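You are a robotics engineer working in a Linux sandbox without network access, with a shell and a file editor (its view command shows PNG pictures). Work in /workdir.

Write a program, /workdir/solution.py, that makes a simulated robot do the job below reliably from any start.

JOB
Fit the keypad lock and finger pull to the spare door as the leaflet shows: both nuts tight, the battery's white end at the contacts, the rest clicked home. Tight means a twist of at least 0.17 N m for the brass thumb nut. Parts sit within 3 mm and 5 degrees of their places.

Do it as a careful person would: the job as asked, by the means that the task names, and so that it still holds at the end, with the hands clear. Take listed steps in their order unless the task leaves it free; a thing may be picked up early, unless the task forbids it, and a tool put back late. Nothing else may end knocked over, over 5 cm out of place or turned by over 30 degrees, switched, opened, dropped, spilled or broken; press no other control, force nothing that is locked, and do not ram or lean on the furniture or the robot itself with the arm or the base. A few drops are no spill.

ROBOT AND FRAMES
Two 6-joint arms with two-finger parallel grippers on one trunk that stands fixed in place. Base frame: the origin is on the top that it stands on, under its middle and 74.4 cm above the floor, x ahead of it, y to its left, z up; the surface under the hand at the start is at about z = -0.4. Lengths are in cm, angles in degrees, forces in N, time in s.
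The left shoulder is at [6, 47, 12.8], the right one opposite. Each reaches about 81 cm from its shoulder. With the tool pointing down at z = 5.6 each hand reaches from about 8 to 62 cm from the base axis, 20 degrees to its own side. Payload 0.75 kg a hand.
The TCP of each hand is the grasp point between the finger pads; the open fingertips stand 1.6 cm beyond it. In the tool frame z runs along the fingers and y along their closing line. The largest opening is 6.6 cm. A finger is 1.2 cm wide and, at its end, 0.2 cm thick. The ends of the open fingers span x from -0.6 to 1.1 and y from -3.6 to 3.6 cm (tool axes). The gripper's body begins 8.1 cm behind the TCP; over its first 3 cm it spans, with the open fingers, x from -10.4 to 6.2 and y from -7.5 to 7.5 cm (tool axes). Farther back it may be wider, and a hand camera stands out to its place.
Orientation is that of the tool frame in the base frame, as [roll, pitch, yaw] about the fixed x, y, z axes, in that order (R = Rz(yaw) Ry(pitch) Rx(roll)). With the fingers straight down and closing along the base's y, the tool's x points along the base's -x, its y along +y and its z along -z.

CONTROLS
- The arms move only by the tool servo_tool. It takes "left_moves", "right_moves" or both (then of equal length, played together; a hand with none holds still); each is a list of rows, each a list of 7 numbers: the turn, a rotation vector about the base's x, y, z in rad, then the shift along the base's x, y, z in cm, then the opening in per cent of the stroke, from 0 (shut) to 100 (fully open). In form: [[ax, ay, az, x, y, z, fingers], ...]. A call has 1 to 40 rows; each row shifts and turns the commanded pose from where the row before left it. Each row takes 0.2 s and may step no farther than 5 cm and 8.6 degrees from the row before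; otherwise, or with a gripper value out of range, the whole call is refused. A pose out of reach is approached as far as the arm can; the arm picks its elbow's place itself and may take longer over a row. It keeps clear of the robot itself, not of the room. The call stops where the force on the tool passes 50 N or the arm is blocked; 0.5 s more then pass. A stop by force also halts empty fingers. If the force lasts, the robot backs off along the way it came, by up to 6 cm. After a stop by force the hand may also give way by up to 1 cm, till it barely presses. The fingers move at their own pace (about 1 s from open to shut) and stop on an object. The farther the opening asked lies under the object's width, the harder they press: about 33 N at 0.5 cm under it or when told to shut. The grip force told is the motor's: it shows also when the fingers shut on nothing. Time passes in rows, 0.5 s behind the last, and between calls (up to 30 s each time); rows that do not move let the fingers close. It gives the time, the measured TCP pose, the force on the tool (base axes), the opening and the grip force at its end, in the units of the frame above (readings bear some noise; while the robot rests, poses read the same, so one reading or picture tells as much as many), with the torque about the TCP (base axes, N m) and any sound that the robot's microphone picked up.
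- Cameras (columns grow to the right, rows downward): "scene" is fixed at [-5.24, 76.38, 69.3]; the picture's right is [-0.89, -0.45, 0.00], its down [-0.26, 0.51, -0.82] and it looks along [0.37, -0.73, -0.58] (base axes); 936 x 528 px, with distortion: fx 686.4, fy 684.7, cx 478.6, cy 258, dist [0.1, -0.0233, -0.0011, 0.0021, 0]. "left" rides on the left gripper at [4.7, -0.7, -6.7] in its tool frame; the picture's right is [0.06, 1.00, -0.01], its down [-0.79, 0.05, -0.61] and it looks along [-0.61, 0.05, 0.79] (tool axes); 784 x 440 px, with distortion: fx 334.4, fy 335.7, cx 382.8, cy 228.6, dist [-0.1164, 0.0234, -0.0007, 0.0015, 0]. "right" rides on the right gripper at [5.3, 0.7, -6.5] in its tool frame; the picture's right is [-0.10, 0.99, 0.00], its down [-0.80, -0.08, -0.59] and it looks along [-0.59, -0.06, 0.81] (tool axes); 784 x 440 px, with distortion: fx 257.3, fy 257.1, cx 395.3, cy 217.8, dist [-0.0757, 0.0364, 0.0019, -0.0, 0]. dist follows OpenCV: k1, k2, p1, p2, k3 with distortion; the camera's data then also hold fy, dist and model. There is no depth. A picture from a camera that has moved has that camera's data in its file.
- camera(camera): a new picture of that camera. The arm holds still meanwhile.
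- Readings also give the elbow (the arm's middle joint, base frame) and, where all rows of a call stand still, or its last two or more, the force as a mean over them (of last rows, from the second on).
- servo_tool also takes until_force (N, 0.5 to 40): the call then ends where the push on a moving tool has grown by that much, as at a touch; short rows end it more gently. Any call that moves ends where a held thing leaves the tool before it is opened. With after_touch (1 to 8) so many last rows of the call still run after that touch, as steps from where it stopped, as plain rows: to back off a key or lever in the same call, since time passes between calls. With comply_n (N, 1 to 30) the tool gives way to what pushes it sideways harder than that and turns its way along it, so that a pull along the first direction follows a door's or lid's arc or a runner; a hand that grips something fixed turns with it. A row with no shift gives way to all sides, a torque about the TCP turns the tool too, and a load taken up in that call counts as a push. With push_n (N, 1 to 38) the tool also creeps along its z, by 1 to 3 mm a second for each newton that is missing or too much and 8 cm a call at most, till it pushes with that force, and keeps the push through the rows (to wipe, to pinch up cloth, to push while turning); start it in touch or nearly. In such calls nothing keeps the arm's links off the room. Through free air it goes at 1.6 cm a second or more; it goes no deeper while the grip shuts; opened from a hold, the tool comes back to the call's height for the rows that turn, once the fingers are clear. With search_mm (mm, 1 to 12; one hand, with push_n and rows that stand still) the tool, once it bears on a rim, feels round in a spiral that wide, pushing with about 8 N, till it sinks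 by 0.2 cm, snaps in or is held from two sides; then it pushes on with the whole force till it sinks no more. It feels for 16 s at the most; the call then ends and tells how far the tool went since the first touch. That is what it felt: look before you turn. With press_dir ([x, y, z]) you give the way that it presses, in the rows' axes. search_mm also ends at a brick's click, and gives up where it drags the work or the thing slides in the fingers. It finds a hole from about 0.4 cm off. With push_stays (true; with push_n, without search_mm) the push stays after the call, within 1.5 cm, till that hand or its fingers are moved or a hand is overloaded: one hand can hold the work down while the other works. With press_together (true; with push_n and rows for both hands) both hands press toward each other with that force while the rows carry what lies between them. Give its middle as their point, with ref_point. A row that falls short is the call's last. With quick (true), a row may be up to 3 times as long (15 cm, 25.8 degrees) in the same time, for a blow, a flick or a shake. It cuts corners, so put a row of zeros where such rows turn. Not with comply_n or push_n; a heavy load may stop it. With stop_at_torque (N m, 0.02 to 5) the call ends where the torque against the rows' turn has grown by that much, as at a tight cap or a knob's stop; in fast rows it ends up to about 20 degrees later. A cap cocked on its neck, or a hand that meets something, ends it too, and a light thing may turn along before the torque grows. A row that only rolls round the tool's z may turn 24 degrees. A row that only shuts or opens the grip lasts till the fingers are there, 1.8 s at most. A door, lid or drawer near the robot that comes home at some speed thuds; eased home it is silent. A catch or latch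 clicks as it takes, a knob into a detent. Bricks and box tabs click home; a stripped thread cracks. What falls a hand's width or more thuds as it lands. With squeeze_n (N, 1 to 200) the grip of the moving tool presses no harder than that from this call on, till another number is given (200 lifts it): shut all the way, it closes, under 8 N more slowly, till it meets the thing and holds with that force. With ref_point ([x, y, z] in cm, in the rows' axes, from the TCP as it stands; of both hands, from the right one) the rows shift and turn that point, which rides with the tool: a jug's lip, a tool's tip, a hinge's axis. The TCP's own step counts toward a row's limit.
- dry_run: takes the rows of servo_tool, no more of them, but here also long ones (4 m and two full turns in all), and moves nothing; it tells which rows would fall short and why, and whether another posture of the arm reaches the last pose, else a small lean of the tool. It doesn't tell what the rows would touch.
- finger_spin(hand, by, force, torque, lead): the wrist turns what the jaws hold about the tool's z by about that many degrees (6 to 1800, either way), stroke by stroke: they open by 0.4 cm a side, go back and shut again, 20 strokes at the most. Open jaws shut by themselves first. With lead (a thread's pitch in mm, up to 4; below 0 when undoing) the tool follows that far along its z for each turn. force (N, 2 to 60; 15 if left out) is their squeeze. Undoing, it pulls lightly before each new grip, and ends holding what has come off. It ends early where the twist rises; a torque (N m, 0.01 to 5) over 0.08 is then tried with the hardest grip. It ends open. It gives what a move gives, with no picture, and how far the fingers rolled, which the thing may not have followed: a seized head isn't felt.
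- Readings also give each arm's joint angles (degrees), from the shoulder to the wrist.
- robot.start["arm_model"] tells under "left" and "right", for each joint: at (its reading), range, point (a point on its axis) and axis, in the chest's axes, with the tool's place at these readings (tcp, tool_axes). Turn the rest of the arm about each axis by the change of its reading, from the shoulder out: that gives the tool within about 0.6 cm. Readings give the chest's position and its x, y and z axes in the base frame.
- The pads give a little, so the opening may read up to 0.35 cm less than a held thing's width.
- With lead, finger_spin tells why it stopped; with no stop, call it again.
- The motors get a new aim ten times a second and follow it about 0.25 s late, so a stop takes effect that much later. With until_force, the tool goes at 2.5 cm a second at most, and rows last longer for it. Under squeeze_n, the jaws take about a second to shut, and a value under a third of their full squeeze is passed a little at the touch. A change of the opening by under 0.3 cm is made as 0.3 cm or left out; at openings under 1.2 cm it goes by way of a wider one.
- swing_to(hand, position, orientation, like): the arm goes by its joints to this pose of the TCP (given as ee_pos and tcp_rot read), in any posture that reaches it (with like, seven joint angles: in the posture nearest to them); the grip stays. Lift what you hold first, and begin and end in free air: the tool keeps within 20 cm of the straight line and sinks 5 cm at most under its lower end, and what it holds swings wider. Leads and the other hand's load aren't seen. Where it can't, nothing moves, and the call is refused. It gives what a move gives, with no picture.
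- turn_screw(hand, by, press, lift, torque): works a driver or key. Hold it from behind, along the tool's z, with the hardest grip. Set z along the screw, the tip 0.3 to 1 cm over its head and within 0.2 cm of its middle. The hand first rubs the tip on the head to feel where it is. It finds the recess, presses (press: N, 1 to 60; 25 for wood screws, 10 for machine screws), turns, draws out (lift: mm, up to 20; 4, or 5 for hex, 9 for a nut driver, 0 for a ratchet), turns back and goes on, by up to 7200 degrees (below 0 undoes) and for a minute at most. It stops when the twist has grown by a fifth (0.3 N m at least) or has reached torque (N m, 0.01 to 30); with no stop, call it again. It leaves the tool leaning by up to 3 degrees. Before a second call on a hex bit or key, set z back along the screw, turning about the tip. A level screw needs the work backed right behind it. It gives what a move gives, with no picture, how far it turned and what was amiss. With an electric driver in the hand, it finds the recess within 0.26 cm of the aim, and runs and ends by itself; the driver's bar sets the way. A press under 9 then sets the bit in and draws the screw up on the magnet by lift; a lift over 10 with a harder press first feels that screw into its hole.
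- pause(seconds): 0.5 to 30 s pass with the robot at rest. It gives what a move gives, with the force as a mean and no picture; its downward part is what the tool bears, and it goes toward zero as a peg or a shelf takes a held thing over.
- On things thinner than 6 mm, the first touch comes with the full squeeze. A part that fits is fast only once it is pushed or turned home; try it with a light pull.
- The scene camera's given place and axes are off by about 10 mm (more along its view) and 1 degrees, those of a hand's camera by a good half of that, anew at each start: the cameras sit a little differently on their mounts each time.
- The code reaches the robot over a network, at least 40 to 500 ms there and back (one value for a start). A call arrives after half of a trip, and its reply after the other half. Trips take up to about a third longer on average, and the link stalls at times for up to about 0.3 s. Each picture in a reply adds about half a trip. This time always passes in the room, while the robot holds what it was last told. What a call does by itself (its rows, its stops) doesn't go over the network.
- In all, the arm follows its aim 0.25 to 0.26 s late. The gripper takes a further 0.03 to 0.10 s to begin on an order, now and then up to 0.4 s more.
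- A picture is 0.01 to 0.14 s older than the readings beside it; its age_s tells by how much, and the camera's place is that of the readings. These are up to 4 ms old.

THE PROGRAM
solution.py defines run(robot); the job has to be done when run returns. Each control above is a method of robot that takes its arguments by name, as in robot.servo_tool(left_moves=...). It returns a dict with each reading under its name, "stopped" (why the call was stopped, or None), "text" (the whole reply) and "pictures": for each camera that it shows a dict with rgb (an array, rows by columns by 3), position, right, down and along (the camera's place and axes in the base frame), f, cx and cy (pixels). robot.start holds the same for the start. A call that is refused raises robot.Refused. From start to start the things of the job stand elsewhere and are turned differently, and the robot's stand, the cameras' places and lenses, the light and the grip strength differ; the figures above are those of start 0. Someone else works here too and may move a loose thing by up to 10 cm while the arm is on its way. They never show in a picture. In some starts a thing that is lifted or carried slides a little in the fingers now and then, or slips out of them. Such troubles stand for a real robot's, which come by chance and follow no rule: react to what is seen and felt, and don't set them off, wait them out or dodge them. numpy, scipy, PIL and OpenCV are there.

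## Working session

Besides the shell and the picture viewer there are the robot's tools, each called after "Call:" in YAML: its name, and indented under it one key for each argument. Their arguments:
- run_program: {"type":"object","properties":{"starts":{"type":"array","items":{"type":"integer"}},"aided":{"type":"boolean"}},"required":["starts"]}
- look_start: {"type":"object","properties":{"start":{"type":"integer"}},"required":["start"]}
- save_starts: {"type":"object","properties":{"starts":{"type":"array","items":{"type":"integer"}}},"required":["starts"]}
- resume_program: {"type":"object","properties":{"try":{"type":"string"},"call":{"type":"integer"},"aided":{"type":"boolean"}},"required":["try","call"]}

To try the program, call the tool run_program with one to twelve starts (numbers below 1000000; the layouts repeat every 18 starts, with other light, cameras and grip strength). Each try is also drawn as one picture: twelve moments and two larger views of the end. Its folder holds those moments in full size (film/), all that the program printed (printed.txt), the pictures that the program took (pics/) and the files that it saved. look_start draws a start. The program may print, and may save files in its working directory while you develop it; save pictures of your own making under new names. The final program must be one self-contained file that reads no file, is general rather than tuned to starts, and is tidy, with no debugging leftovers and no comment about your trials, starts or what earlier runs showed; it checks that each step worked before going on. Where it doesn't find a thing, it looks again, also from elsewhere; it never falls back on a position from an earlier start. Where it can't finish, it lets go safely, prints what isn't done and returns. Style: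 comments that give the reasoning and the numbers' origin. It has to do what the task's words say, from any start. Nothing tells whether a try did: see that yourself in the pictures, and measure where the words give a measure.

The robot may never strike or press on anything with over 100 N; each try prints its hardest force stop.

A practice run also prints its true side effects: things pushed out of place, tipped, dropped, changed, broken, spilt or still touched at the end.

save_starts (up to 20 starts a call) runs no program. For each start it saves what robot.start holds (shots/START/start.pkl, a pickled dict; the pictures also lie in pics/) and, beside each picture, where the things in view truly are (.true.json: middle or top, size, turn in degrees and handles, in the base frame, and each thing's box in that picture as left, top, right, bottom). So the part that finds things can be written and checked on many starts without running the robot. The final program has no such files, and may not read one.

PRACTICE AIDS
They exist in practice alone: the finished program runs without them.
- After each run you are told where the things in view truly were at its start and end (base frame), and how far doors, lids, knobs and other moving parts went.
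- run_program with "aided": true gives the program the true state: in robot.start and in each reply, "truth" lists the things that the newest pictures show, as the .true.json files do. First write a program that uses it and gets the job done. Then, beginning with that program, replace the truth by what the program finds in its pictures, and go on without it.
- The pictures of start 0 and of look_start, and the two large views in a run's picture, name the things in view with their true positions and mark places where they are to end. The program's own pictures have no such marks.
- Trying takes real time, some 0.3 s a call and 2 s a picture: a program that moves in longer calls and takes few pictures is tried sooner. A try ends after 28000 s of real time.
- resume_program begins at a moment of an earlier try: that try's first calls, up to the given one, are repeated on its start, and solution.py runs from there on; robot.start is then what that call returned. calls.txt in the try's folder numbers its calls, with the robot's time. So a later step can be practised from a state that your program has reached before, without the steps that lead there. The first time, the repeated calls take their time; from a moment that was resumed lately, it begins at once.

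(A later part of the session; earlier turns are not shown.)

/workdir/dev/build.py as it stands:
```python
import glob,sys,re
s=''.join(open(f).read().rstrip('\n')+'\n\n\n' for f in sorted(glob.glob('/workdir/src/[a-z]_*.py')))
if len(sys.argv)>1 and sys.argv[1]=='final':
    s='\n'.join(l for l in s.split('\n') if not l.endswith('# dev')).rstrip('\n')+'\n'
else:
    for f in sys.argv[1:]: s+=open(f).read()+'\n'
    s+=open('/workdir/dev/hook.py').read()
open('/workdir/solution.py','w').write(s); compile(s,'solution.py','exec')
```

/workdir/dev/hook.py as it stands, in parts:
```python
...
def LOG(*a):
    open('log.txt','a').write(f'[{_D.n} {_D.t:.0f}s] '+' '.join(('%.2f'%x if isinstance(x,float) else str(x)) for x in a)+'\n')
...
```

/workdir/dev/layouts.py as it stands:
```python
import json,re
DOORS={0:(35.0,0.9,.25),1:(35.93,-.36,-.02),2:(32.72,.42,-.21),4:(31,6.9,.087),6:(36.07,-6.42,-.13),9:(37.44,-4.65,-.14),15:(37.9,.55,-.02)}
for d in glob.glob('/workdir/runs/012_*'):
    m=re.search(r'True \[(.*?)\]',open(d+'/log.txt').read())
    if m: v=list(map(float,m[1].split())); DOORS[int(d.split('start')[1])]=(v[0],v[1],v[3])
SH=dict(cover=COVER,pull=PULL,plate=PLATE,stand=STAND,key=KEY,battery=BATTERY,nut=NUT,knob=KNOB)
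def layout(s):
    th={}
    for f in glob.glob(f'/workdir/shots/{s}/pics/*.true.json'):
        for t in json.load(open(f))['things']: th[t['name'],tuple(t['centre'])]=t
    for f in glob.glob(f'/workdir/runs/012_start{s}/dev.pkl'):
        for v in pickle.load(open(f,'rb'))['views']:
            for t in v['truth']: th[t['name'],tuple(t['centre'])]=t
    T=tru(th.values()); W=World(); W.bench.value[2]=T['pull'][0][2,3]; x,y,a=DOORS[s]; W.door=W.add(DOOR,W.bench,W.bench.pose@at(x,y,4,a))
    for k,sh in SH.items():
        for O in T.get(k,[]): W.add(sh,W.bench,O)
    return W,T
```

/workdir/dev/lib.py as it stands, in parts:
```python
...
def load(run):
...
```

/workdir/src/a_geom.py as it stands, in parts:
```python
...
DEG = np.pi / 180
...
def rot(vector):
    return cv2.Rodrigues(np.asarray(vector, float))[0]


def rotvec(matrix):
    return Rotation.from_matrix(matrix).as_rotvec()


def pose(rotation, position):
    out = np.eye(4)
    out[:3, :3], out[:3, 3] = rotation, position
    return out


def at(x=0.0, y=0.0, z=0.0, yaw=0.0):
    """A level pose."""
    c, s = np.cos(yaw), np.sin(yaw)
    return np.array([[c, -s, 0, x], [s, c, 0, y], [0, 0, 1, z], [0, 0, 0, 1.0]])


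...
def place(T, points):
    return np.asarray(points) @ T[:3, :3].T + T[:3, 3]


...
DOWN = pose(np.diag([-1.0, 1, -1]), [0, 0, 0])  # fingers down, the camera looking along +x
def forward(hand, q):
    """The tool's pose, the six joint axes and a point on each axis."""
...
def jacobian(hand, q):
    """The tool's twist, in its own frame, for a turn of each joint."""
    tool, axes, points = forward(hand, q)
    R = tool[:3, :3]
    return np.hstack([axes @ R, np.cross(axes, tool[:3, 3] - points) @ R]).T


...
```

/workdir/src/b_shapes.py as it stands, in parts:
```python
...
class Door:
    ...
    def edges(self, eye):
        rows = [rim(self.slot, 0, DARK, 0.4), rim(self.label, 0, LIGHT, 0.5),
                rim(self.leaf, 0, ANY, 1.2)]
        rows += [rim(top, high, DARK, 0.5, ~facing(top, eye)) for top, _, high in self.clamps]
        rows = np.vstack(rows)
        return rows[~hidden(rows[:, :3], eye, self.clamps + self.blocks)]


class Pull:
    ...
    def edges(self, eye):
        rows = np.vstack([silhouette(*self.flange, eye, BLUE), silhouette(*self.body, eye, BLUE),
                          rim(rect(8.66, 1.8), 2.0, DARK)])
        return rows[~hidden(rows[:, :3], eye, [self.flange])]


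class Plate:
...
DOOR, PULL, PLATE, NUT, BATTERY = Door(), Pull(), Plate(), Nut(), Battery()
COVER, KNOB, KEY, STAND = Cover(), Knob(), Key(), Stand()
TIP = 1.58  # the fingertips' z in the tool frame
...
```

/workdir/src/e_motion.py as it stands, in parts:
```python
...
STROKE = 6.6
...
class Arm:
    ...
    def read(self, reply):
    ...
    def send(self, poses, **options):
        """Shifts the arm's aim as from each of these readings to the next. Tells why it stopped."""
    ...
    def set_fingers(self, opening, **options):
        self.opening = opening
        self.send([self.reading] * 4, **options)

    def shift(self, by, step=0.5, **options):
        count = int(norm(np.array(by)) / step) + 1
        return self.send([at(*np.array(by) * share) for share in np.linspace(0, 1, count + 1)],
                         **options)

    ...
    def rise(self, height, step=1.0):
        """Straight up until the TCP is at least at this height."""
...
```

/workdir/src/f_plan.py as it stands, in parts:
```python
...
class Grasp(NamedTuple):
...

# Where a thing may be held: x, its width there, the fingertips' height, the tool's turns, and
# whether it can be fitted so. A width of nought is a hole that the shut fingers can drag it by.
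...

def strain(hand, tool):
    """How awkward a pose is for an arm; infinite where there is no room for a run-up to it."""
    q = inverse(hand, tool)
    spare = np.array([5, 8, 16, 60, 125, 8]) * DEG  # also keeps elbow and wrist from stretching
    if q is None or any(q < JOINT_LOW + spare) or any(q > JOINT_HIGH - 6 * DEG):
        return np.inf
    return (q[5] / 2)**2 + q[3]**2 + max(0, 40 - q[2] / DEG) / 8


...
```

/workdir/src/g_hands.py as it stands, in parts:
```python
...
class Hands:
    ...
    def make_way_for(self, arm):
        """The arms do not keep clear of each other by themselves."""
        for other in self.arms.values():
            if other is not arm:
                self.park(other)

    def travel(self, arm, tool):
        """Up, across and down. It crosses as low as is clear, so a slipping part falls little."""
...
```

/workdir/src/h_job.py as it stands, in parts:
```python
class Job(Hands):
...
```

```bash
cd /workdir; cat runs/013_start8/log.txt | head -30; python dev/t17.py 8 5 4
```

```text
[63 115s] door [36.18  1.63  4.   -0.11] -0.49 13
[63 115s] keypad cover [(np.float32(1.13), array([19.25, 30.5 ])), (np.float32(0.64), array([18.  , 30.75]))] truth-est [ 0.65 -0.2   0.49] yaw -1.1 tilt 0
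[63 115s] finger pull [(np.float32(1.44), array([ 31.75, -24.96])), (np.float32(0.85), array([ 32.75, -25.75]))] truth-est [ 0.45 -0.14  0.49] yaw -1.0 tilt 0
[63 115s] lock plate [(np.float32(1.18), array([38.7, 25.3])), (np.float32(0.78), array([42.1, 24.9]))] truth-est [ 0.6  -0.3   0.49] yaw -1.6 tilt 0
[63 115s] key stand [(np.float32(0.86), array([ 32.2 , -40.57])), (np.float32(0.45), array([ 32.3, -39.1]))] truth-est [ 0.3  -0.13  0.49] yaw -4.0 tilt 0
[63 115s] battery [(np.float32(0.85), array([ 11.34, -14.86])), (np.float32(0.32), array([ 11.34, -16.26]))] truth-est [ 0.36 -0.14  0.49] yaw 3.1 tilt 0
[63 115s] thumb nut [(np.float32(0.99), array([  1.79, -17.56])), (np.float32(0.96), array([ 13.64, -25.66]))] truth-est [ 0.41 -0.24  0.49] yaw 0.0 tilt 0
[63 115s] thumb nut [(np.float32(0.96), array([ 13.64, -25.66])), (np.float32(0.24), array([50.85, 34.15]))] truth-est [ 0.36 -0.24  0.49] yaw -0.0 tilt 0
[63 115s] knob [(np.float32(0.81), array([50.4, 34.1])), (np.float32(0.25), array([-0.01, -6.4 ]))] truth-est [ 0.6  -0.5   0.49] yaw 4.7 tilt 0
[63 115s] == finger pull
[63 115s]  fetch finger pull right False [ 31.75 -24.96  -0.49] [-3.85  0.    2.48] r[0. 0. 0.]
[66 150s]    again finger pull [(163, np.float64(0.95)), (35, np.float64(0.2)), (19, np.float64(0.15)), (14, np.float64(0.11))]
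[66 150s]  fetch finger pull right False [ 31.86 -24.92  -0.36] [-4.06  0.    2.63] r[  0. -12.   0.]
[69 153s]    again finger pull [(168, np.float64(0.96)), (18, np.float64(0.1)), (32, np.float64(0.19)), (24, np.float64(0.18))]
[69 153s] Traceback (most recent call last):
  File "solution.py", line 1526, in run
    try: _run(_R(robot))
         ~~~~^^^^^^^^^^^
  File "solution.py", line 1492, in run
    Job(robot).run()
    ~~~~~~~~~~~~~~^^
  File "solution.py", line 1478, in run
    self.fit(PULL, door, at(z=-1.65), 1.65, 0.06)
    ~~~~~~~~^^^^^^^^^^^^^^^^^^^^^^^^^^^^^^^^^^^^^
  File "solution.py", line 1472, in fit
    arm = self.fetch(shape, parent.pose @ local)
  File "solution.py", line 1361, in fetch
    arm, grasp, fits = self.choose(spot, seat)
                       ~~~~~~~~~~~^^^^^^^^^^^^
  File "solution.py", line 1336, in choose
8 cover:L, pull:r lean12 x-4w3.2 gap0.2, plate:L, stand:r, battery:L lean12 gap0.5, nut:r, nut:r, knob:L 1
5 cover:L, pull:r lean12 gap0.1, plate:L, stand:r, battery:L, nut:r, nut:L, knob:r 1
4 cover:L, pull:R lean12, plate:L, stand:r, battery:L, nut:r, nut:r lean12, knob:R lean24 1
```

```bash
cd /workdir; python - <<'E'
import re
s=open('src/f_plan.py').read()
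a=s.index("# Where a thing may be held"); b=s.index("def strain")
s=s[:a]+'''# Where a thing may be held: x, y, its width there, the fingertips' height, the tool's turns, and
# a cost. From MOVE_ONLY on, the hold will not do to fit the thing. A width of nought is a hole
# that the shut fingers can drag it by.
ACROSS, ALONG, SQUARE, ROUND = (0, 180), (90, 270), (0, 90, 180, 270), tuple(range(0, 360, 15))
MOVE_ONLY = 3
HOLDS = {
    PULL: [(0, 0, 3.2, 1.1, ACROSS, 0)] + [(0, y, 0.68, 1.0, ACROSS, 3) for y in (-1.24, 1.24)]
          + [(x, 0, 3.2, 0.9, ACROSS, 3 + abs(x) / 2) for x in (-2, 2, -4, 4)]
          + [(x, 0, 0.77, 1.2, ALONG, 6) for x in (-4.7, 4.7)],
    PLATE: [(0, 0, 5.04, 0.3, ACROSS, 0), (Plate.SPINDLE_X, 0, 0.69, 2.6, SQUARE, 5)]
           + [(x, 0, 5.04, 0.3, ACROSS, 6) for x in (-4, 4, -7, 7)],
    NUT: [(0, 0, 2.45, 0.25, ROUND, 0)],
    BATTERY: [(-0.2, 0, 2.6, 0.7, ACROSS, 0), (-0.2, 0, 4.6, 0.4, ALONG, 4)]
             + [(x, 0, 2.6, 0.4, ACROSS, 3 + abs(x)) for x in (-1.1, 0.7, -1.8, 1.5)],
    COVER: [(0, 0, 5.6, 1.2, ACROSS, 0), (-3.45, 0, 0, 2.3, ROUND[::3], 13)]
           + [(x, 0, 5.6, 1.2, ACROSS, 5 + abs(x) / 3) for x in (-3, 3, -7, 7)],
    KNOB: [(0, 0, 3.1, 0.9, ROUND[::3], 0)],
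    KEY: [(0, 0, 0.6, 2.1, ACROSS, 0)],
    STAND: [(0, 0, 4.4, 0.4, SQUARE, MOVE_ONLY)],
}
PAD_X = 0.15  # the pads' middle lies a little to this side of the tool's axis


@lru_cache
def grasps(shape):
    """All grasps, the plainest first. Leaning the tool lengthens its reach and clears edges."""
    out = []
    for x, y, width, tips, turns, cost in HOLDS[shape]:
        for turn, lean, spare in product(turns, (0, 12, -12, 24, -24, 36, 48), (1.6, 0.9)):
            if width or lean == 0:
                # The pivot is 0.6 cm up the pads; the lower corner of the tip keeps its height.
                tilt = pose(rot([0, -lean * DEG, 0]), 0) @ DOWN @ at(-PAD_X, 0, 0.6 - TIP)
                lowest = place(tilt, [[-0.15, 0, TIP], [0.9, 0, TIP]])[:, 2].min()
                out.append(Grasp(at(x, y, tips - lowest, turn * DEG) @ tilt, width,
                                 min(width + spare, STROKE) if width else 0,
                                 cost < MOVE_ONLY and abs(lean) <= (0 if shape is NUT else 24),
                                 cost + abs(lean) / 8 + (spare < 1)))
    return sorted(out, key=lambda grasp: grasp.cost)


'''+s[b:]
open('src/f_plan.py','w').write(s)
E
python dev/t17.py 8 5 4 0; python dev/build.py
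```

```text
8 cover:L, pull:r, plate:L, stand:r, battery:L lean12 gap0.5, nut:r, nut:r, knob:L 1
5 cover:L, pull:r, plate:L, stand:r, battery:L, nut:r, nut:L, knob:r 1
4 cover:L, pull:R lean12, plate:L, stand:r, battery:L, nut:r, nut:r lean12, knob:R lean24 1
0 cover:L lean12, pull:r lean24 x-3w3.2, plate:L, stand:r, battery:r, nut:r, nut:L, knob:R lean12 1
```

Call:
run_program:
  starts: [4,8]
  aided: true

```text
start 4: the program crashed; ended at 335 s after 153 calls; force stops 0; side effects: none; picture: runs/014_start4/film.png
truly, at the start (base frame, cm): lock plate middle [3.3, 30.0, 1.3], turned 71.0 degrees; blue finger pull middle [33.8, -32.7, 0.1], turned -142.0 degrees; brass thumb nut middle [16.9, -26.1, -0.2], turned -14.0 degrees; brass thumb nut middle [33.4, -18.4, -0.2], turned -9.0 degrees; green block battery middle [42.5, 33.7, -0.1], turned -15.0 degrees; keypad cover middle [31.4, 49.0, 0.6], turned 30.0 degrees; silver lock knob middle [12.1, -12.8, 0.3], turned -113.0 degrees; red master key middle [20.8, -31.8, 1.7], turned 97.0 degrees; keypad lock leaflet middle [60.2, 32.0, 11.8], turned -87.0 degrees; key stand middle [20.8, -31.8, 0.0], turned -83.0 degrees
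truly, at the end (base frame, cm): lock plate middle [3.3, 30.0, 1.3], turned 71.0 degrees; blue finger pull middle [30.9, 7.1, 2.4], turned -84.0 degrees; brass thumb nut middle [16.9, -26.1, -0.2], turned -14.0 degrees; brass thumb nut middle [33.4, -18.4, -0.2], turned -9.0 degrees; green block battery middle [42.5, 33.7, -0.1], turned -15.0 degrees; keypad cover middle [31.4, 49.0, 0.6], turned 30.0 degrees; silver lock knob middle [12.1, -12.8, 0.3], turned -113.0 degrees; red master key middle [20.8, -31.8, 1.7], turned 97.0 degrees; key stand middle [20.8, -31.8, 0.0], turned -83.0 degrees
Traceback (most recent call last):
  File "solution.py", line 1530, in run
    try: _run(_R(robot))
         ~~~~^^^^^^^^^^^
  File "solution.py", line 1496, in run
    Job(robot).run()
    ~~~~~~~~~~~~~~^^
  File "solution.py", line 1483, in run
    plate = self.fit(PLATE, door, at(0, 7.4), 2.0, 0.06)
  File "solution.py", line 1476, in fit
    arm = self.fetch(shape, parent.pose @ local)
  File "solution.py", line 1394, in fetch
    self.take(arm, spot, grasp)
    ~~~~~~~~~^^^^^^^^^^^^^^^^^^
  File "solution.py", line 1277, in take
    raise Setback(f"the fingers did not get round the {shape.name}")
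<run_path>.Setback: the fingers did not get round the lock plate

start 8: the program crashed; ended at 326 s after 161 calls; force stops 0; side effects: none; picture: runs/014_start8/film.png
truly, at the start (base frame, cm): lock plate middle [39.3, 25.0, 2.2], turned -101.0 degrees; blue finger pull middle [32.2, -25.1, 1.0], turned -91.0 degrees; brass thumb nut middle [2.2, -17.8, 0.7], turned 104.0 degrees; brass thumb nut middle [14.0, -25.9, 0.7], turned 22.0 degrees; green block battery middle [11.7, -15.0, 0.8], turned 0.0 degrees; keypad cover middle [19.9, 30.3, 1.5], turned -35.0 degrees; silver lock knob middle [51.0, 33.6, 1.2], turned 10.0 degrees; red master key middle [32.5, -40.7, 2.6], turned 91.0 degrees; key stand middle [32.5, -40.7, 0.9], turned -94.0 degrees; keypad lock leaflet middle [70.5, 13.5, 13.6], turned -97.0 degrees
truly, at the end (base frame, cm): lock plate middle [39.3, 25.1, 2.2], turned -101.0 degrees; blue finger pull middle [36.8, 1.3, 3.4], turned 83.0 degrees; brass thumb nut middle [2.2, -17.8, 0.7], turned 104.0 degrees; brass thumb nut middle [14.0, -25.9, 0.7], turned 22.0 degrees; green block battery middle [11.7, -15.0, 0.8], turned 0.0 degrees; keypad cover middle [19.9, 30.3, 1.5], turned -35.0 degrees; silver lock knob middle [51.0, 33.6, 1.2], turned 10.0 degrees; red master key middle [32.5, -40.7, 2.6], turned 91.0 degrees; key stand middle [32.5, -40.7, 0.9], turned -94.0 degrees; keypad lock leaflet middle [70.5, 13.5, 13.6], turned -97.0 degrees
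Traceback (most recent call last):
  File "solution.py", line 1530, in run
    try: _run(_R(robot))
         ~~~~^^^^^^^^^^^
  File "solution.py", line 1496, in run
    Job(robot).run()
    ~~~~~~~~~~~~~~^^
  File "solution.py", line 1483, in run
    plate = self.fit(PLATE, door, at(0, 7.4), 2.0, 0.06)
  File "solution.py", line 1476, in fit
    arm = self.fetch(shape, parent.pose @ local)
  File "solution.py", line 1394, in fetch
    self.take(arm, spot, grasp)
    ~~~~~~~~~^^^^^^^^^^^^^^^^^^
  File "solution.py", line 1283, in take
    raise Setback(f"the fingers missed the {shape.name}")
<run_path>.Setback: the fingers missed the lock plate
```

```bash
cd /workdir; for r in 014_start4 014_start8; do sed -n '10,/Traceback/p' runs/$r/log.txt | cut -c1-330; done
```

```text
[63 128s] == finger pull
[63 128s]  fetch finger pull right True [ 34.   -32.75  -1.16] [-0.06  0.    2.83] r[  0. -12.   0.]
[66 163s]    again finger pull [(162, np.float64(0.95)), (19, np.float64(0.11)), (18, np.float64(0.09)), (17, np.float64(0.1))]
[68 168s]    settle 1 0.14
[70 169s]    hover 156 0.97 [-0.08 -0.02  0.07] r[-0.  -0.3  0.1]
[71 173s]    settle 1 0.65
[73 174s]    hover 164 0.98 [ 0.01 -0.01  0.01] r[-0.  -0.1 -0. ]
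[74 177s]    at grasp [ 0.04 -0.11 -0.03] r[0.1 0.  0. ] [1.1 1.4 2.9] truth-est [-0.39  0.03  0.01] yaw 0.7 tilt 0
[75 179s]    shut 3.08 [-0.04 -0.18  0.04] r[-0.  -0.4  0.1] [-0.54 -0.21  3.47]
[80 189s]    grip 128 0.86 change [-0.02 -0.01  0.03] r[ 0.1 -0.3 -0.5]
[82 196s]    settle 2 0.31
[84 197s]    grip 132 0.89 change [-0. -0.  0.] r[-0.1  0.   0. ]
[92 223s]    settle 8 0.59
[92 223s]    hover [-0.03  0.01  1.92] r[-0.  -0.1  0. ] [-4.1 -8.5  0.2]
[94 224s]    grip 136 0.91 change [-0.02 -0.    0.01] r[-0.1  0.   0.1]
[94 224s]    hover2 [-0.05  0.01  1.94] r[-0.1 -0.1  0.1] truth-est [-0.41 -0.06 -0.2 ] yaw 0.1 tilt 0
[95 226s]    down1 [0.04 0.1  1.39] r[ 0.1 -0.3  0.3] [-0.4 -0.7  1.6]
[96 229s]    down2 [0.04 0.11 1.38] r[ 0.4 -0.5  0.2] [-3.1 -1.7 19.7]
[98 230s]    grip 129 0.91 change [ 0.01 -0.   -0.01] r[0.  0.1 0. ]
[98 230s]    down2 [0.05 0.1  1.36] r[ 0.4 -0.5  0.2] truth-est [-0.4  -0.06 -0.24] yaw 0.0 tilt 1
[108 245s]   seated finger pull [ 0.03  0.04  0.14 -0.  ] truth-est [-0.3  -0.13 -0.03] yaw 0.2 tilt 0
[112 257s]    settle 2 0.74
[113 260s]    press0 [-0.1  -0.02  2.61] r[ -0.  -12.1   0.7] [1.5 3.3 2.2]
[114 262s]       > servo_tool {'push_n': 35} heard: snap
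[114 262s]    press1 [-0.01  0.03  2.21] r[  0.2 -12.2   0.8] [-7.02 -8.17 22.91]
[122 275s]   seated finger pull [ 0.04  0.07  0.01 -0.  ] truth-est [-0.31 -0.17  0.02] yaw 0.4 tilt 0
[122 275s] == lock plate
[122 275s]  fetch lock plate left True [ 3.7  30.1  -0.99] [0.15 0.   1.88] r[0. 0. 0.]
[127 292s]    again lock plate [(197, np.float64(0.88)), (74, np.float64(0.33)), (106, np.float64(0.49)), (67, np.float64(0.3))]
[128 295s]       > servo_tool {} left hand out of reach, approached as far as the arm can: row 7 (row 7: the arm would meet the robot's body; short by 0.7 cm and 0.0 degrees)
[129 296s]       > servo_tool {} left hand out of reach, approached as far as the arm can: row 1 (row 1: the arm would meet the robot's body; short by 3.1 cm and 3.0 degrees)
[130 297s]       > servo_tool {} left hand out of reach, approached as far as the arm can: row 1 (row 1: the arm would meet the robot's body; short by 2.7 cm and 3.0 degrees)
[131 298s]       > servo_tool {} left hand out of reach, approached as far as the arm can: row 1 (row 1: the arm would meet the robot's body; short by 2.2 cm and 3.0 degrees)
[132 299s]       > servo_tool {} left hand out of reach, approached as far as the arm can: row 1 (row 1: the arm would meet the robot's body; short by 1.0 cm and 2.0 degrees)
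[133 302s]    settle 5 6.47
[135 304s]    hover 167 0.86 [-0.04  0.07  0.03] r[-0.1  0.1  0. ]
[136 305s]       > servo_tool {} left hand out of reach, approached as far as the arm can: row 1 (row 1: the arm would meet the robot's body; short by 2.0 cm and 1.0 degrees)
[137 306s]       > servo_tool {} left hand out of reach, approached as far as the arm can: row 1 (row 1: the arm would meet the robot's body; short by 2.1 cm and 1.0 degrees)
[138 307s]       > servo_tool {} left hand out of reach, approached as far as the arm can: row 1 (row 1: the arm would meet the robot's body; short by 1.9 cm and 1.0 degrees)
[139 309s]       > servo_tool {} left hand out of reach, approached as far as the arm can: row 6 (row 6: the arm would meet the robot's body; short by 0.3 cm and 1.0 degrees)
[140 312s]    settle 5 7.25
[142 314s]    hover 183 0.94 [ 0.02  0.   -0.  ] r[-0.2 -0.2  0.1]
[143 316s]       > servo_tool {} left hand out of reach, approached as far as the arm can: row 6 (row 6: the arm would meet the robot's body; short by 0.3 cm and 1.0 degrees)
[144 318s]       > servo_tool {} left hand out of reach, approached as far as the arm can: row 5 (row 5: the arm would meet the robot's body; short by 0.4 cm and 1.0 degrees)
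[145 320s]       > servo_tool {} left hand out of reach, approached as far as the arm can: row 6 (row 6: the arm would meet the robot's body; short by 0.3 cm and 1.0 degrees)
[147 326s]    settle 5 7.10
[149 328s]    hover 177 0.96 [ 0.02  0.02 -0.03] r[ 0.1 -0.1 -0.1]
[150 329s]       > servo_tool {} left hand out of reach, approached as far as the arm can: row 1 (row 1: the arm would meet the robot's body; short by 0.3 cm and 0.0 degrees)
[151 331s]       > servo_tool {} left hand out of reach, approached as far as the arm can: row 6 (row 6: the arm would meet the robot's body; short by 0.3 cm and 0.0 degrees)
[152 332s]       > servo_tool {} left hand out of reach, approached as far as the arm can: row 1 (row 1: the arm would meet the robot's body; short by 0.4 cm and 0.0 degrees)
[152 332s]    at grasp [-0.07  0.95 -0.92] r[-2.1 -0.  -0.6] [-1.2 -0.9  3. ] truth-est [-0.4  -0.12  0.14] yaw -0.1 tilt 0
[153 335s] Traceback (most recent call last):
[63 115s] == finger pull
[63 115s]  fetch finger pull right False [ 31.75 -24.96  -0.55] [ 0.15 -1.24  2.58] r[0. 0. 0.]
[66 150s]    again finger pull [(159, np.float64(0.99)), (27, np.float64(0.18)), (23, np.float64(0.16)), (20, np.float64(0.18))]
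[69 158s]    settle 2 0.31
[71 159s]    weak door 21 0.54
[71 159s]    hover 119 1.00 [-0.09 -0.01  0.11] r[0.  0.1 0.1]
[72 161s]    at grasp [-0.15  0.05  0.04] r[-0.1 -0.3 -0.1] [0.3 1.2 2.9] truth-est [ 0.36 -0.19  0.15] yaw 0.1 tilt 0
[73 163s]    shut 0.60 [-0.09 -0.1   0.11] r[ 0.1 -0.2 -0.4] [-0.14 -0.06  2.05]
[78 173s]    grip 81 1.00 change [-0.02 -0.    0.05] r[-0.   0.1 -0.1]
[80 179s]    settle 2 0.30
[81 180s]    put [ 0.    0.07 -0.09] r[-0.1 -0.   0.4] [0. 1. 4.]
[84 185s]  fetch finger pull left True [21.76 -0.77  3.83] [-0.15  0.    2.68] r[  0.   0. 180.]
[90 198s]    again finger pull [(157, np.float64(0.93)), (21, np.float64(0.13)), (13, np.float64(0.08)), (21, np.float64(0.11))]
[93 206s]    settle 2 0.62
[95 207s]    hover 150 0.94 [ 0.03 -0.02 -0.05] r[ 0. -0.  0.]
[97 213s]    settle 2 0.39
[99 214s]    hover 152 0.95 [ 0.02 -0.01 -0.02] r[ 0. -0.  0.]
[101 218s]    at grasp [0.18 0.   0.08] r[0.3 0.2 0.3] [-0.2 -2.6  2.2] truth-est [ 0.51 -0.12  0.01] yaw -0.1 tilt 0
[102 219s]    shut 3.08 [0.21 0.04 0.22] r[0.2 0.2 0.3] [-0.24 -0.83  2.37]
[108 229s]    grip 132 0.93 change [0.02 0.   0.02] r[0.1 0.1 0.3]
[112 241s]    settle 4 0.58
[114 242s]    grip 131 0.92 change [0.   0.   0.01] r[ 0.1 -0.  -0. ]
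[119 257s]    settle 5 0.33
[119 257s]    hover [-0.01 -0.02  1.94] r[0.  0.1 0.1] [ 0.4 -1.3  0.8]
[121 258s]    grip 130 0.92 change [-0.  0.  0.] r[ 0.1 -0.  -0. ]
[121 258s]    hover2 [-0.01 -0.01  1.93] r[0.1 0.  0.1] truth-est [ 0.37 -0.32 -0.06] yaw -0.7 tilt 1
[122 260s]    down1 [-0.17 -0.07  1.3 ] r[ 0.4  0.2 -0. ] [ 0.6 -2.1  1.3]
[123 262s]    down2 [-0.16 -0.03  0.89] r[ 0.6  0.5 -0.1] [-4.4  7.1 13. ]
[125 264s]    grip 131 0.92 change [ 0.01  0.   -0.  ] r[ 0.1 -0.4 -0. ]
[125 264s]    down2 [-0.15 -0.02  0.89] r[ 0.7  0.1 -0.1] truth-est [ 0.33 -0.22 -0.12] yaw -0.5 tilt 1
[134 275s]   seated finger pull [ 0.08 -0.06  0.11 -0.01] truth-est [ 0.41 -0.24  0.13] yaw -0.1 tilt 0
[139 289s]    settle 3 0.51
[140 291s]    press0 [0.02 0.13 2.67] r[  0.9   0.3 179.7] [-0.1 -0.4  2. ]
[141 293s]    press1 [0.02 0.17 2.11] r[  1.2  -0.8 179.5] [-5.67  8.65 22.55]
[149 304s]   seated finger pull [ 0.1  -0.04  0.09 -0.  ] truth-est [ 0.48 -0.23  0.11] yaw -0.4 tilt 0
[149 304s] == lock plate
[149 304s]  fetch lock plate left True [38.7  25.3  -0.15] [0.15 0.   1.88] r[0. 0. 0.]
[152 308s]    weak door 27 0.79
[152 308s]    again lock plate [(202, np.float64(0.91)), (47, np.float64(0.21)), (49, np.float64(0.22)), (60, np.float64(0.27))]
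[155 317s]    settle 2 0.16
[157 318s]    hover 176 0.91 [-0.02  0.01  0.05] r[-0.1  0.1 -0. ]
[158 320s]    at grasp [-0.03 -0.01 -0.04] r[-0.2 -0.   0.1] [ 0.6 -0.4  2.1] truth-est [ 0.59 -0.26  0.13] yaw -0.6 tilt 0
[159 322s]    shut 5.55 [0.03 0.01 0.05] r[-0.2 -0.   0.1] [ 0.47 -0.92  1.98]
[161 326s] Traceback (most recent call last):
```

View /workdir/runs/014_start8/film.png

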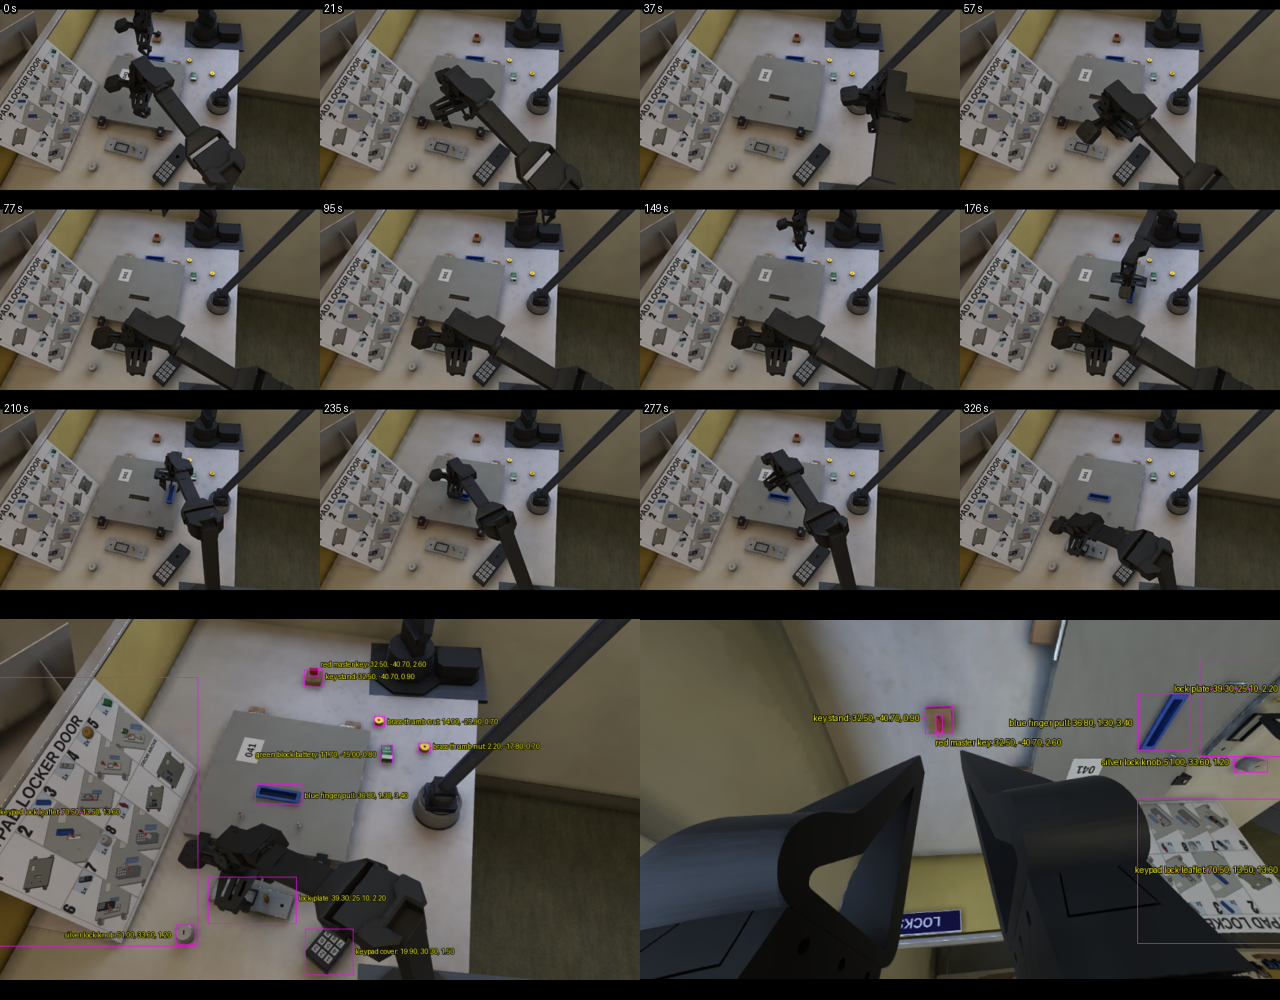

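```bash
cd /workdir
python - <<'E'
import pickle,glob
D=pickle.load(open('runs/014_start4/dev.pkl','rb'))
for n,name,a,r in D['log']:
    if n in (114,128): print(n,name,{k:v for k,v in r.items() if k not in('truth',) and not k.startswith(('left','chest'))})
for f in glob.glob('runs/*/log.pkl'):
    for e in pickle.load(open(f,'rb')):
        if e[0]=='dry_run': print(f,e[2]); break
D=pickle.load(open('runs/014_start8/dev.pkl','rb'))
for n,name,a,r in D['log']:
    if n in (140,141,142): print(n,name,{k:v for k,v in r.items() if k not in('truth','text') and not k.startswith(('right','chest'))})
print(D['views'][-1]['truth'])
E
```

```text
114 servo_tool {'stopped': None, 'text': "t: 262.3\nleft_ee_pos: [27.94, 37.72, 30.46]\nleft_tcp_rot: [-179.1, -0.5, -179.4]\nleft_wrist_force: [3.3, -2.0, 2.8]\nleft_mean force: [2.95, -2.36, 2.62]\nleft_moment: [-0.01, 0.0, 0.05]\nleft_gripper_width: 0.0\nleft_grip_force: 25.5\nleft_joint angles: [22.0, -21.0, 0.0, 96.6, 1.1, 104.5, 22.8]\nleft_elbow: [1.22, 49.0, 42.9]\nright_ee_pos: [31.01, 7.36, 3.52]\nright_tcp_rot: [-178.2, 14.8, -172.0]\nright_wrist_force: [-12.1, -16.8, 36.6]\nright_mean force: [-7.02, -8.17, 22.91]\nright_moment: [-0.87, 0.73, 0.03]\nright_gripper_width: 0.0\nright_grip_force: 25.8\nright_joint angles: [69.9, 54.6, 0.0, 40.1, -14.0, 80.1, 63.8]\nright_elbow: [15.59, -20.79, 25.3]\nright joints allow a turn about the tool's z of: [110.0, -240.0]\nchest position: [0.02, -0.0, 12.8]\nchest axes: [[1.0, 0.0, 0.0003], [0.0, 1.0, 0.0001], [-0.0003, -0.0001, 1.0]]\nheard: snap", 't': 262.3, 'right_ee_pos': [31.01, 7.36, 3.52], 'right_tcp_rot': [-178.2, 14.8, -172.0], 'right_wrist_force': [-12.1, -16.8, 36.6], 'right_mean force': [-7.02, -8.17, 22.91], 'right_moment': [-0.87, 0.73, 0.03], 'right_gripper_width': 0.0,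 'right_grip_force': 25.8, 'right_joint angles': [69.9, 54.6, 0.0, 40.1, -14.0, 80.1, 63.8], 'right_elbow': [15.59, -20.79, 25.3], "right joints allow a turn about the tool's z of": [110.0, -240.0], 'heard': 'snap'}
128 servo_tool {'stopped': None, 'text': "t: 295.0\nleft_ee_pos: [4.31, 30.2, 5.83]\nleft_tcp_rot: [-179.5, 1.7, -18.5]\nleft_wrist_force: [2.2, -0.1, 2.2]\nleft_moment: [0.06, 0.02, -0.04]\nleft_gripper_width: 6.59\nleft_grip_force: 0.1\nleft_joint angles: [93.9, -26.0, 0.0, 149.6, 1.8, 57.4, -105.6]\nleft_elbow: [6.48, 54.8, 42.38]\nleft hand out of reach, approached as far as the arm can: row 7 (row 7: the arm would meet the robot's body; short by 0.7 cm and 0.0 degrees)\nright_ee_pos: [28.11, -38.54, 29.74]\nright_tcp_rot: [-176.4, 0.8, 179.9]\nright_wrist_force: [2.9, 3.2, 3.3]\nright_moment: [-0.04, 0.05, -0.03]\nright_gripper_width: 6.55\nright_grip_force: 0.0\nright_joint angles: [24.0, -21.2, 0.0, 98.3, -3.7, 103.7, 23.2]\nright_elbow: [1.1, -49.21, 42.89]\nleft joints allow a turn about the tool's z of: [70.0, -280.0]\nchest position: [0.02, -0.0, 12.8]\nchest axes: [[1.0, 0.0, 0.0], [0.0, 1.0, 0.0], [0.0, 0.0, 1.0]]", 't': 295.0, 'right_ee_pos': [28.11, -38.54, 29.74], 'right_tcp_rot': [-176.4, 0.8, 179.9], 'right_wrist_force': [2.9, 3.2, 3.3], 'right_moment': [-0.04, 0.05, -0.03], 'right_gripper_width': 6.55, 'right_grip_force': 0.0, 'right_joint angles': [24.0, -21.2, 0.0, 98.3, -3.7, 103.7, 23.2], 'right_elbow': [1.1, -49.21, 42.89]}
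140 servo_tool {'stopped': None, 't': 290.9, 'left_ee_pos': [36.34, 0.61, 5.05], 'left_tcp_rot': [-176.5, 0.1, 172.7], 'left_wrist_force': [-0.1, -0.4, 2.0], 'left_moment': [0.01, 0.07, -0.02], 'left_gripper_width': 0.0, 'left_grip_force': 24.6, 'left_joint angles': [56.0, 43.6, 0.0, 56.9, 2.3, 76.8, 48.2], 'left_elbow': [19.99, 26.29, 30.39], "left joints allow a turn about the tool's z of": [220.0, -120.0]}
141 servo_tool {'stopped': None, 't': 293.3, 'left_ee_pos': [36.34, 0.57, 4.5], 'left_tcp_rot': [-175.8, 0.4, 172.6], 'left_wrist_force': [-10.1, 16.4, 36.8], 'left_mean force': [-5.67, 8.65, 22.55], 'left_moment': [0.53, 0.71, -0.13], 'left_gripper_width': 0.0, 'left_grip_force': 25.4, 'left_joint angles': [55.9, 43.3, 0.0, 58.4, 2.6, 74.9, 47.9], 'left_elbow': [20.01, 26.4, 30.51], "left joints allow a turn about the tool's z of": [220.0, -120.0]}
142 servo_tool {'stopped': None, 't': 295.4, 'left_ee_pos': [36.4, 0.65, 6.08], 'left_tcp_rot': [-177.3, -0.8, 172.5], 'left_wrist_force': [-3.7, 5.8, -1.6], 'left_moment': [-0.1, -0.03, -0.06], 'left_gripper_width': 0.0, 'left_grip_force': 25.0, 'left_joint angles': [55.9, 44.3, 0.0, 53.6, 2.5, 80.7, 48.0], 'left_elbow': [20.1, 26.09, 30.1], "left joints allow a turn about the tool's z of": [220.0, -120.0]}
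[{'name': 'lock plate', 'centre': [39.3, 25.0, 2.2], 'size': [5.6, 17.4, 4.4], 'yaw': -101.0, 'tilt': 0, 'foot_top_z': [0.0, 4.4]}, {'name': 'blue finger pull', 'centre': [36.8, 1.3, 3.4], 'size': [3.2, 10.2, 2.0], 'yaw': 83.0, 'tilt': 0, 'foot_top_z': [2.4, 4.4]}, {'name': 'brass thumb nut', 'centre': [2.2, -17.8, 0.7], 'size': [2.5, 2.5, 1.4], 'yaw': 104.0, 'tilt': 0, 'foot_top_z': [0.0, 1.4]}, {'name': 'brass thumb nut', 'centre': [14.0, -25.9, 0.7], 'size': [2.5, 2.5, 1.4], 'yaw': 22.0, 'tilt': 0, 'foot_top_z': [0.0, 1.4]}, {'name': 'green block battery', 'centre': [11.7, -15.0, 0.8], 'size': [2.6, 4.8, 1.8], 'yaw': 0.0, 'tilt': 0, 'foot_top_z': [0.0, 1.7]}, {'name': 'keypad cover', 'centre': [19.9, 30.3, 1.5], 'size': [5.6, 17.4, 3.1], 'yaw': -35.0, 'tilt': 0, 'foot_top_z': [0.0, 3.1]}, {'name': 'silver lock knob', 'centre': [51.0, 33.6, 1.2], 'size': [3.2, 3.2, 2.5], 'yaw': 10.0, 'tilt': 0, 'foot_top_z': [0.0, 2.5]}, {'name': 'red master key', 'centre': [32.5, -40.7, 2.6], 'size': [0.6, 2.4, 3.9], 'yaw': 91.0, 'tilt': 0, 'foot_top_z': [0.7, 4.6]}, {'name': 'key stand', 'centre': [32.5, -40.7, 0.9], 'size': [4.4, 4.4, 1.8], 'yaw': -94.0, 'tilt': 0, 'foot_top_z': [0.0, 1.8]}, {'name': 'keypad lock leaflet', 'centre': [70.5, 13.5, 13.6], 'size': [43.1, 19.7, 27.2], 'yaw': -97.0, 'tilt': 0, 'foot_top_z': [0.0, 27.2]}]
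```

```bash
cd /workdir; cat > dev/e2.py <<'E'
def run(robot):
    J=Job(robot); a=J.arms['left']; J.make_way_for(a)
    K=np.array([43,265,227,78,37,10.4])*100
    r=robot.dry_run(left_moves=[[0,0,0,-20,-17,-10,100],[0,0,2.8,-16,0,0,100],[0,0,0,0,0,-15,100]]); LOG('DRY',{k:v for k,v in r.items() if k!='truth'})
    r=robot.dry_run(left_moves=[[0,0,0,-20,-17,-10,100]]); LOG('DRY',{k:v for k,v in r.items() if k!='truth'})
    for r0 in (14,17,20,23):
        o=[]
        for turn in (0,45,90,135,170):
          for lean in (0,):
            T=at(6+r0,47,2,turn*DEG)@DOWN; c=[a.reading,at(6+28,47,16,turn*DEG)@DOWN,at(z=14)@T,T]
            rows=[[*rotvec(y[:3,:3]@x[:3,:3].T).tolist(),*(y[:3,3]-x[:3,3]).tolist(),100] for x,y in zip(c,c[1:])]
            o.append('body' in robot._r.dry_run(left_moves=rows)['text'])
        LOG(r0,o)
    a.set_fingers(0)
    for xy in ((28,-4),(26,10)):
        J.travel(a,at(*xy,12)@DOWN); a.shift([0,0,-10],.4,until_force=12); a.read(robot.pause(seconds=.5)); LOG('touch',a.reading[:3,3],a.reply['left_wrist_force'],a.reply['left_moment'])
        q0=a.q.copy(); Jm=jacobian('left',q0); R=a.reading[:3,:3]; aim=q0
        for F in ([0,0,-10],[0,0,-20],[0,0,-30],[6,0,-30],[-6,0,-30],[0,6,-30],[0,-6,-30],[0,0,-30],[0,0,-15],[0,0,0]):
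            f=R.T@np.array(F,float); new=q0+Jm.T@np.r_[np.cross([0,0,TIP],f),f]/K
            a.send([forward('left',aim+(new-aim)*s)[0] for s in (0,.25,.5,.75,1,1,1)]); aim=new
            w=np.r_[R.T@a.reply['left_moment']*100,R.T@a.reply['left_wrist_force']]
            LOG(F,a.reply['left_wrist_force'],a.reply['left_moment'],'lag',(aim-a.q)/DEG,'tau',-Jm.T@w/100,'pos',a.reading[:3,3])
        a.rise(12)
E
python dev/build.py dev/e2.py
```

```text
(no output)
```

Call:
run_program:
  starts: [8]
  aided: true

```text
start 8: the program ran to its end; ended at 70 s after 53 calls; force stops 0; side effects: none; picture: runs/015_start8/film.png
truly, at the start (base frame, cm): lock plate middle [39.3, 25.0, 2.2], turned -101.0 degrees; blue finger pull middle [32.2, -25.1, 1.0], turned -91.0 degrees; brass thumb nut middle [2.2, -17.8, 0.7], turned 104.0 degrees; brass thumb nut middle [14.0, -25.9, 0.7], turned 22.0 degrees; green block battery middle [11.7, -15.0, 0.8], turned 0.0 degrees; keypad cover middle [19.9, 30.3, 1.5], turned -35.0 degrees; silver lock knob middle [51.0, 33.6, 1.2], turned 10.0 degrees; red master key middle [32.5, -40.7, 2.6], turned 91.0 degrees; key stand middle [32.5, -40.7, 0.9], turned -94.0 degrees; keypad lock leaflet middle [70.5, 13.5, 13.6], turned -97.0 degrees
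truly, at the end (base frame, cm): lock plate middle [39.3, 25.0, 2.2], turned -101.0 degrees; blue finger pull middle [32.2, -25.1, 1.0], turned -91.0 degrees; brass thumb nut middle [2.2, -17.8, 0.7], turned 104.0 degrees; brass thumb nut middle [14.0, -25.9, 0.7], turned 22.0 degrees; green block battery middle [11.7, -15.0, 0.8], turned 0.0 degrees; keypad cover middle [19.9, 30.3, 1.5], turned -35.0 degrees; silver lock knob middle [51.0, 33.6, 1.2], turned 10.0 degrees; red master key middle [32.5, -40.7, 2.6], turned 91.0 degrees; key stand middle [32.5, -40.7, 0.9], turned -94.0 degrees; keypad lock leaflet middle [70.5, 13.5, 13.6], turned -97.0 degrees
```

```bash
cd /workdir; cut -c1-900 runs/015_start8/log.txt
```

```text
[2 4s]       > dry_run {} left hand would fall short: row 2, 3 (row 2: the arm would meet the robot's body; short by 9.6 cm and 95.0 degrees; no clear posture reaches the last pose from here; it does with the tool turned by [13.0, -27.0, 0.0] degrees about the base axes)
[2 4s] DRY {'stopped': None, 'text': "left hand would fall short: row 2, 3 (row 2: the arm would meet the robot's body; short by 9.6 cm and 95.0 degrees; no clear posture reaches the last pose from here; it does with the tool turned by [13.0, -27.0, 0.0] degrees about the base axes)", 'left hand would fall short': "row 2, 3 (row 2: the arm would meet the robot's body; short by 9.6 cm and 95.0 degrees; no clear posture reaches the last pose from here; it does with the tool turned by [13.0, -27.0, 0.0] degrees about the base axes)", 'pictures': {}}
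[3 4s]       > dry_run {} every row is in reach
[3 4s] DRY {'stopped': None, 'text': 'every row is in reach', 'every row is in reach': '', 'pictures': {}}
[3 4s] 14 [False, True, True, True, True]
[3 4s] 17 [False, True, True, True, False]
[3 4s] 20 [False, False, False, False, False]
[3 4s] 23 [False, False, False, False, False]
[6 17s]       > servo_tool {'until_force': 12} stopped in row 20 (left hand): the force on the tool changed by as much as was asked; the commanded pose now lies on the row's line, as far along as the tool got
[7 18s] touch [28.09 -3.54  6.  ] [0.4, 0.2, 0.2] [0.02, 0.08, -0.07]
[8 20s] [0, 0, -10] [-1.0, 5.7, 6.8] [-0.07, 0.06, -0.07] lag [-0.09  1.1   0.25  0.26  0.46 -0.22] tau [ 0.68  3.41  0.72  0.2  -1.09  0.07] pos [28.07 -3.5   5.66]
[9 22s] [0, 0, -20] [3.1, -6.0, 19.6] [0.16, 0.05, -0.04] lag [-0.1   2.36  0.85  0.25  0.61 -0.22] tau [ 0.2  11.1   7.23  0.14  1.15  0.04] pos [28.06 -3.51  5.64]
[10 24s] [0, 0, -30] [1.9, -3.2, 24.4] [0.14, 0.2, -0.02] lag [-0.12  3.55  1.55  0.25  0.63 -0.24] tau [ 0.23 13.5   7.89  0.    0.49  0.02] pos [28.04 -3.52  5.62]
[11 26s] [6, 0, -30] [-7.0, -1.0, 28.5] [0.05, 0.22, -0.21] lag [-4.02  3.49  1.41 -0.91 -0.26 -0.46] tau [-3.97 15.46  7.86 -1.47 -0.55  0.21] pos [28.05 -3.47  5.6 ]
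[12 28s] [-6, 0, -30] [11.8, -6.9, 25.2] [0.13, 0.08, 0.06] lag [ 3.71  3.23  2.4   1.51  0.92 -0.48] tau [ 4.5  14.5   9.92  1.61  2.01 -0.06] pos [28.   -3.61  5.63]
[13 29s] [0, 6, -30] [-2.1, -5.3, 21.6] [-0.36, -0.09, 0.04] lag [-1.81  3.42  2.31 -0.35  2.08 -0.43] tau [-2.19 12.55  7.71 -0.83  1.13 -0.04] pos [28.04 -3.52  5.61]
[14 31s] [0, -6, -30] [-2.1, 14.7, 27.4] [0.14, 0.17, -0.15] lag [ 1.52  3.29  1.54  0.9  -1.45 -0.51] tau [ 2.04 13.94  4.53  0.73 -3.1   0.15] pos [28.03 -3.56  5.64]
[15 33s] [0, 0, -30] [-0.3, 2.4, 25.6] [0.04, 0.02, 0.0] lag [-0.21  3.54  1.6   0.46  0.62 -0.56] tau [ 0.38 13.92  6.99  0.17 -0.55  0.  ] pos [28.03 -3.54  5.63]
[16 35s] [0, 0, -15] [3.6, -5.5, 16.0] [0.14, 0.12, -0.05] lag [-0.16  1.49  0.99  0.35  0.15 -0.5 ] tau [0.55 9.09 6.09 0.2  1.09 0.05] pos [28.05 -3.53  5.65]
[17 37s] [0, 0, 0] [-1.3, 7.1, 0.4] [-0.08, -0.01, -0.06] lag [-0.17 -0.22 -0.24  0.41  0.19 -0.59] tau [ 0.85 -0.18 -1.46  0.31 -1.33  0.06] pos [28.05 -3.49  5.67]
[20 47s]       > servo_tool {'until_force': 12} stopped in row 22 (left hand): the force on the tool changed by as much as was asked; the commanded pose now lies on the row's line, as far along as the tool got
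[21 48s] touch [25.5   9.68  5.62] [-1.7, 4.9, 0.4] [-0.07, -0.02, 0.0]
[22 50s] [0, 0, -10] [2.6, -2.3, 11.3] [0.15, 0.16, -0.03] lag [-0.03  0.89  0.69  0.12  0.24  0.01] tau [0.49 4.78 3.93 0.15 0.47 0.03] pos [25.55  9.62  5.61]
[23 52s] [0, 0, -20] [0.3, -0.7, 14.9] [-0.06, 0.04, -0.01] lag [-0.02  1.76  1.39  0.05  0.27  0.04] tau [-0.03  6.36  4.3  -0.08  0.22  0.01] pos [25.54  9.62  5.59]
[24 54s] [0, 0, -30] [2.5, -2.4, 26.0] [0.11, 0.21, -0.02] lag [-0.04  2.66  2.05  0.04  0.37  0.02] tau [ 0.45 10.99  7.91  0.06  0.53  0.02] pos [25.53  9.6   5.57]
[25 56s] [6, 0, -30] [-7.7, -2.9, 29.6] [0.09, 0.27, -0.13] lag [-2.79  2.64  1.7  -1.11 -0.5   0.07] tau [-3.57 12.19  7.42 -1.58 -0.34  0.13] pos [25.56  9.65  5.55]
[26 58s] [-6, 0, -30] [11.9, -7.1, 21.2] [0.04, 0.02, 0.09] lag [ 2.72  2.66  2.43  1.15  1.26 -0.27] tau [ 3.15  9.73  9.65  1.21  2.37 -0.09] pos [25.51  9.53  5.59]
[27 60s] [0, 6, -30] [3.7, -16.0, 23.0] [-0.24, 0.07, 0.02] lag [-1.56  2.79  2.49 -0.43  2.12 -0.22] tau [-1.72 11.01 11.73 -0.93  3.41 -0.02] pos [25.53  9.62  5.58]
[28 61s] [0, -6, -30] [1.4, 6.8, 30.1] [0.32, 0.31, 0.08] lag [ 1.54  2.6   1.57  0.38 -1.37 -0.14] tau [ 1.93 11.86  5.86  0.6  -1.42 -0.08] pos [25.54  9.59  5.6 ]
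[29 63s] [0, 0, -30] [1.8, -3.0, 28.0] [0.15, 0.18, -0.07] lag [-0.01  2.71  2.   -0.03  0.43 -0.1 ] tau [ 0.02 11.83  8.5  -0.04  0.55  0.07] pos [25.53  9.6   5.59]
[30 65s] [0, 0, -15] [-0.5, -1.1, 13.3] [-0.01, 0.05, -0.03] lag [ 0.04  1.28  1.12 -0.05  0.14 -0.06] tau [-0.43  5.64  3.82 -0.21  0.17  0.03] pos [25.55  9.62  5.61]
[31 67s] [0, 0, 0] [-1.2, 2.4, 0.8] [-0.07, 0.03, 0.01] lag [ 0.05 -0.09  0.16  0.01 -0.03 -0.16] tau [ 0.03  0.19 -0.64 -0.05 -0.49 -0.01] pos [25.57  9.63  5.63]
[33 70s] cpu 0.51
```

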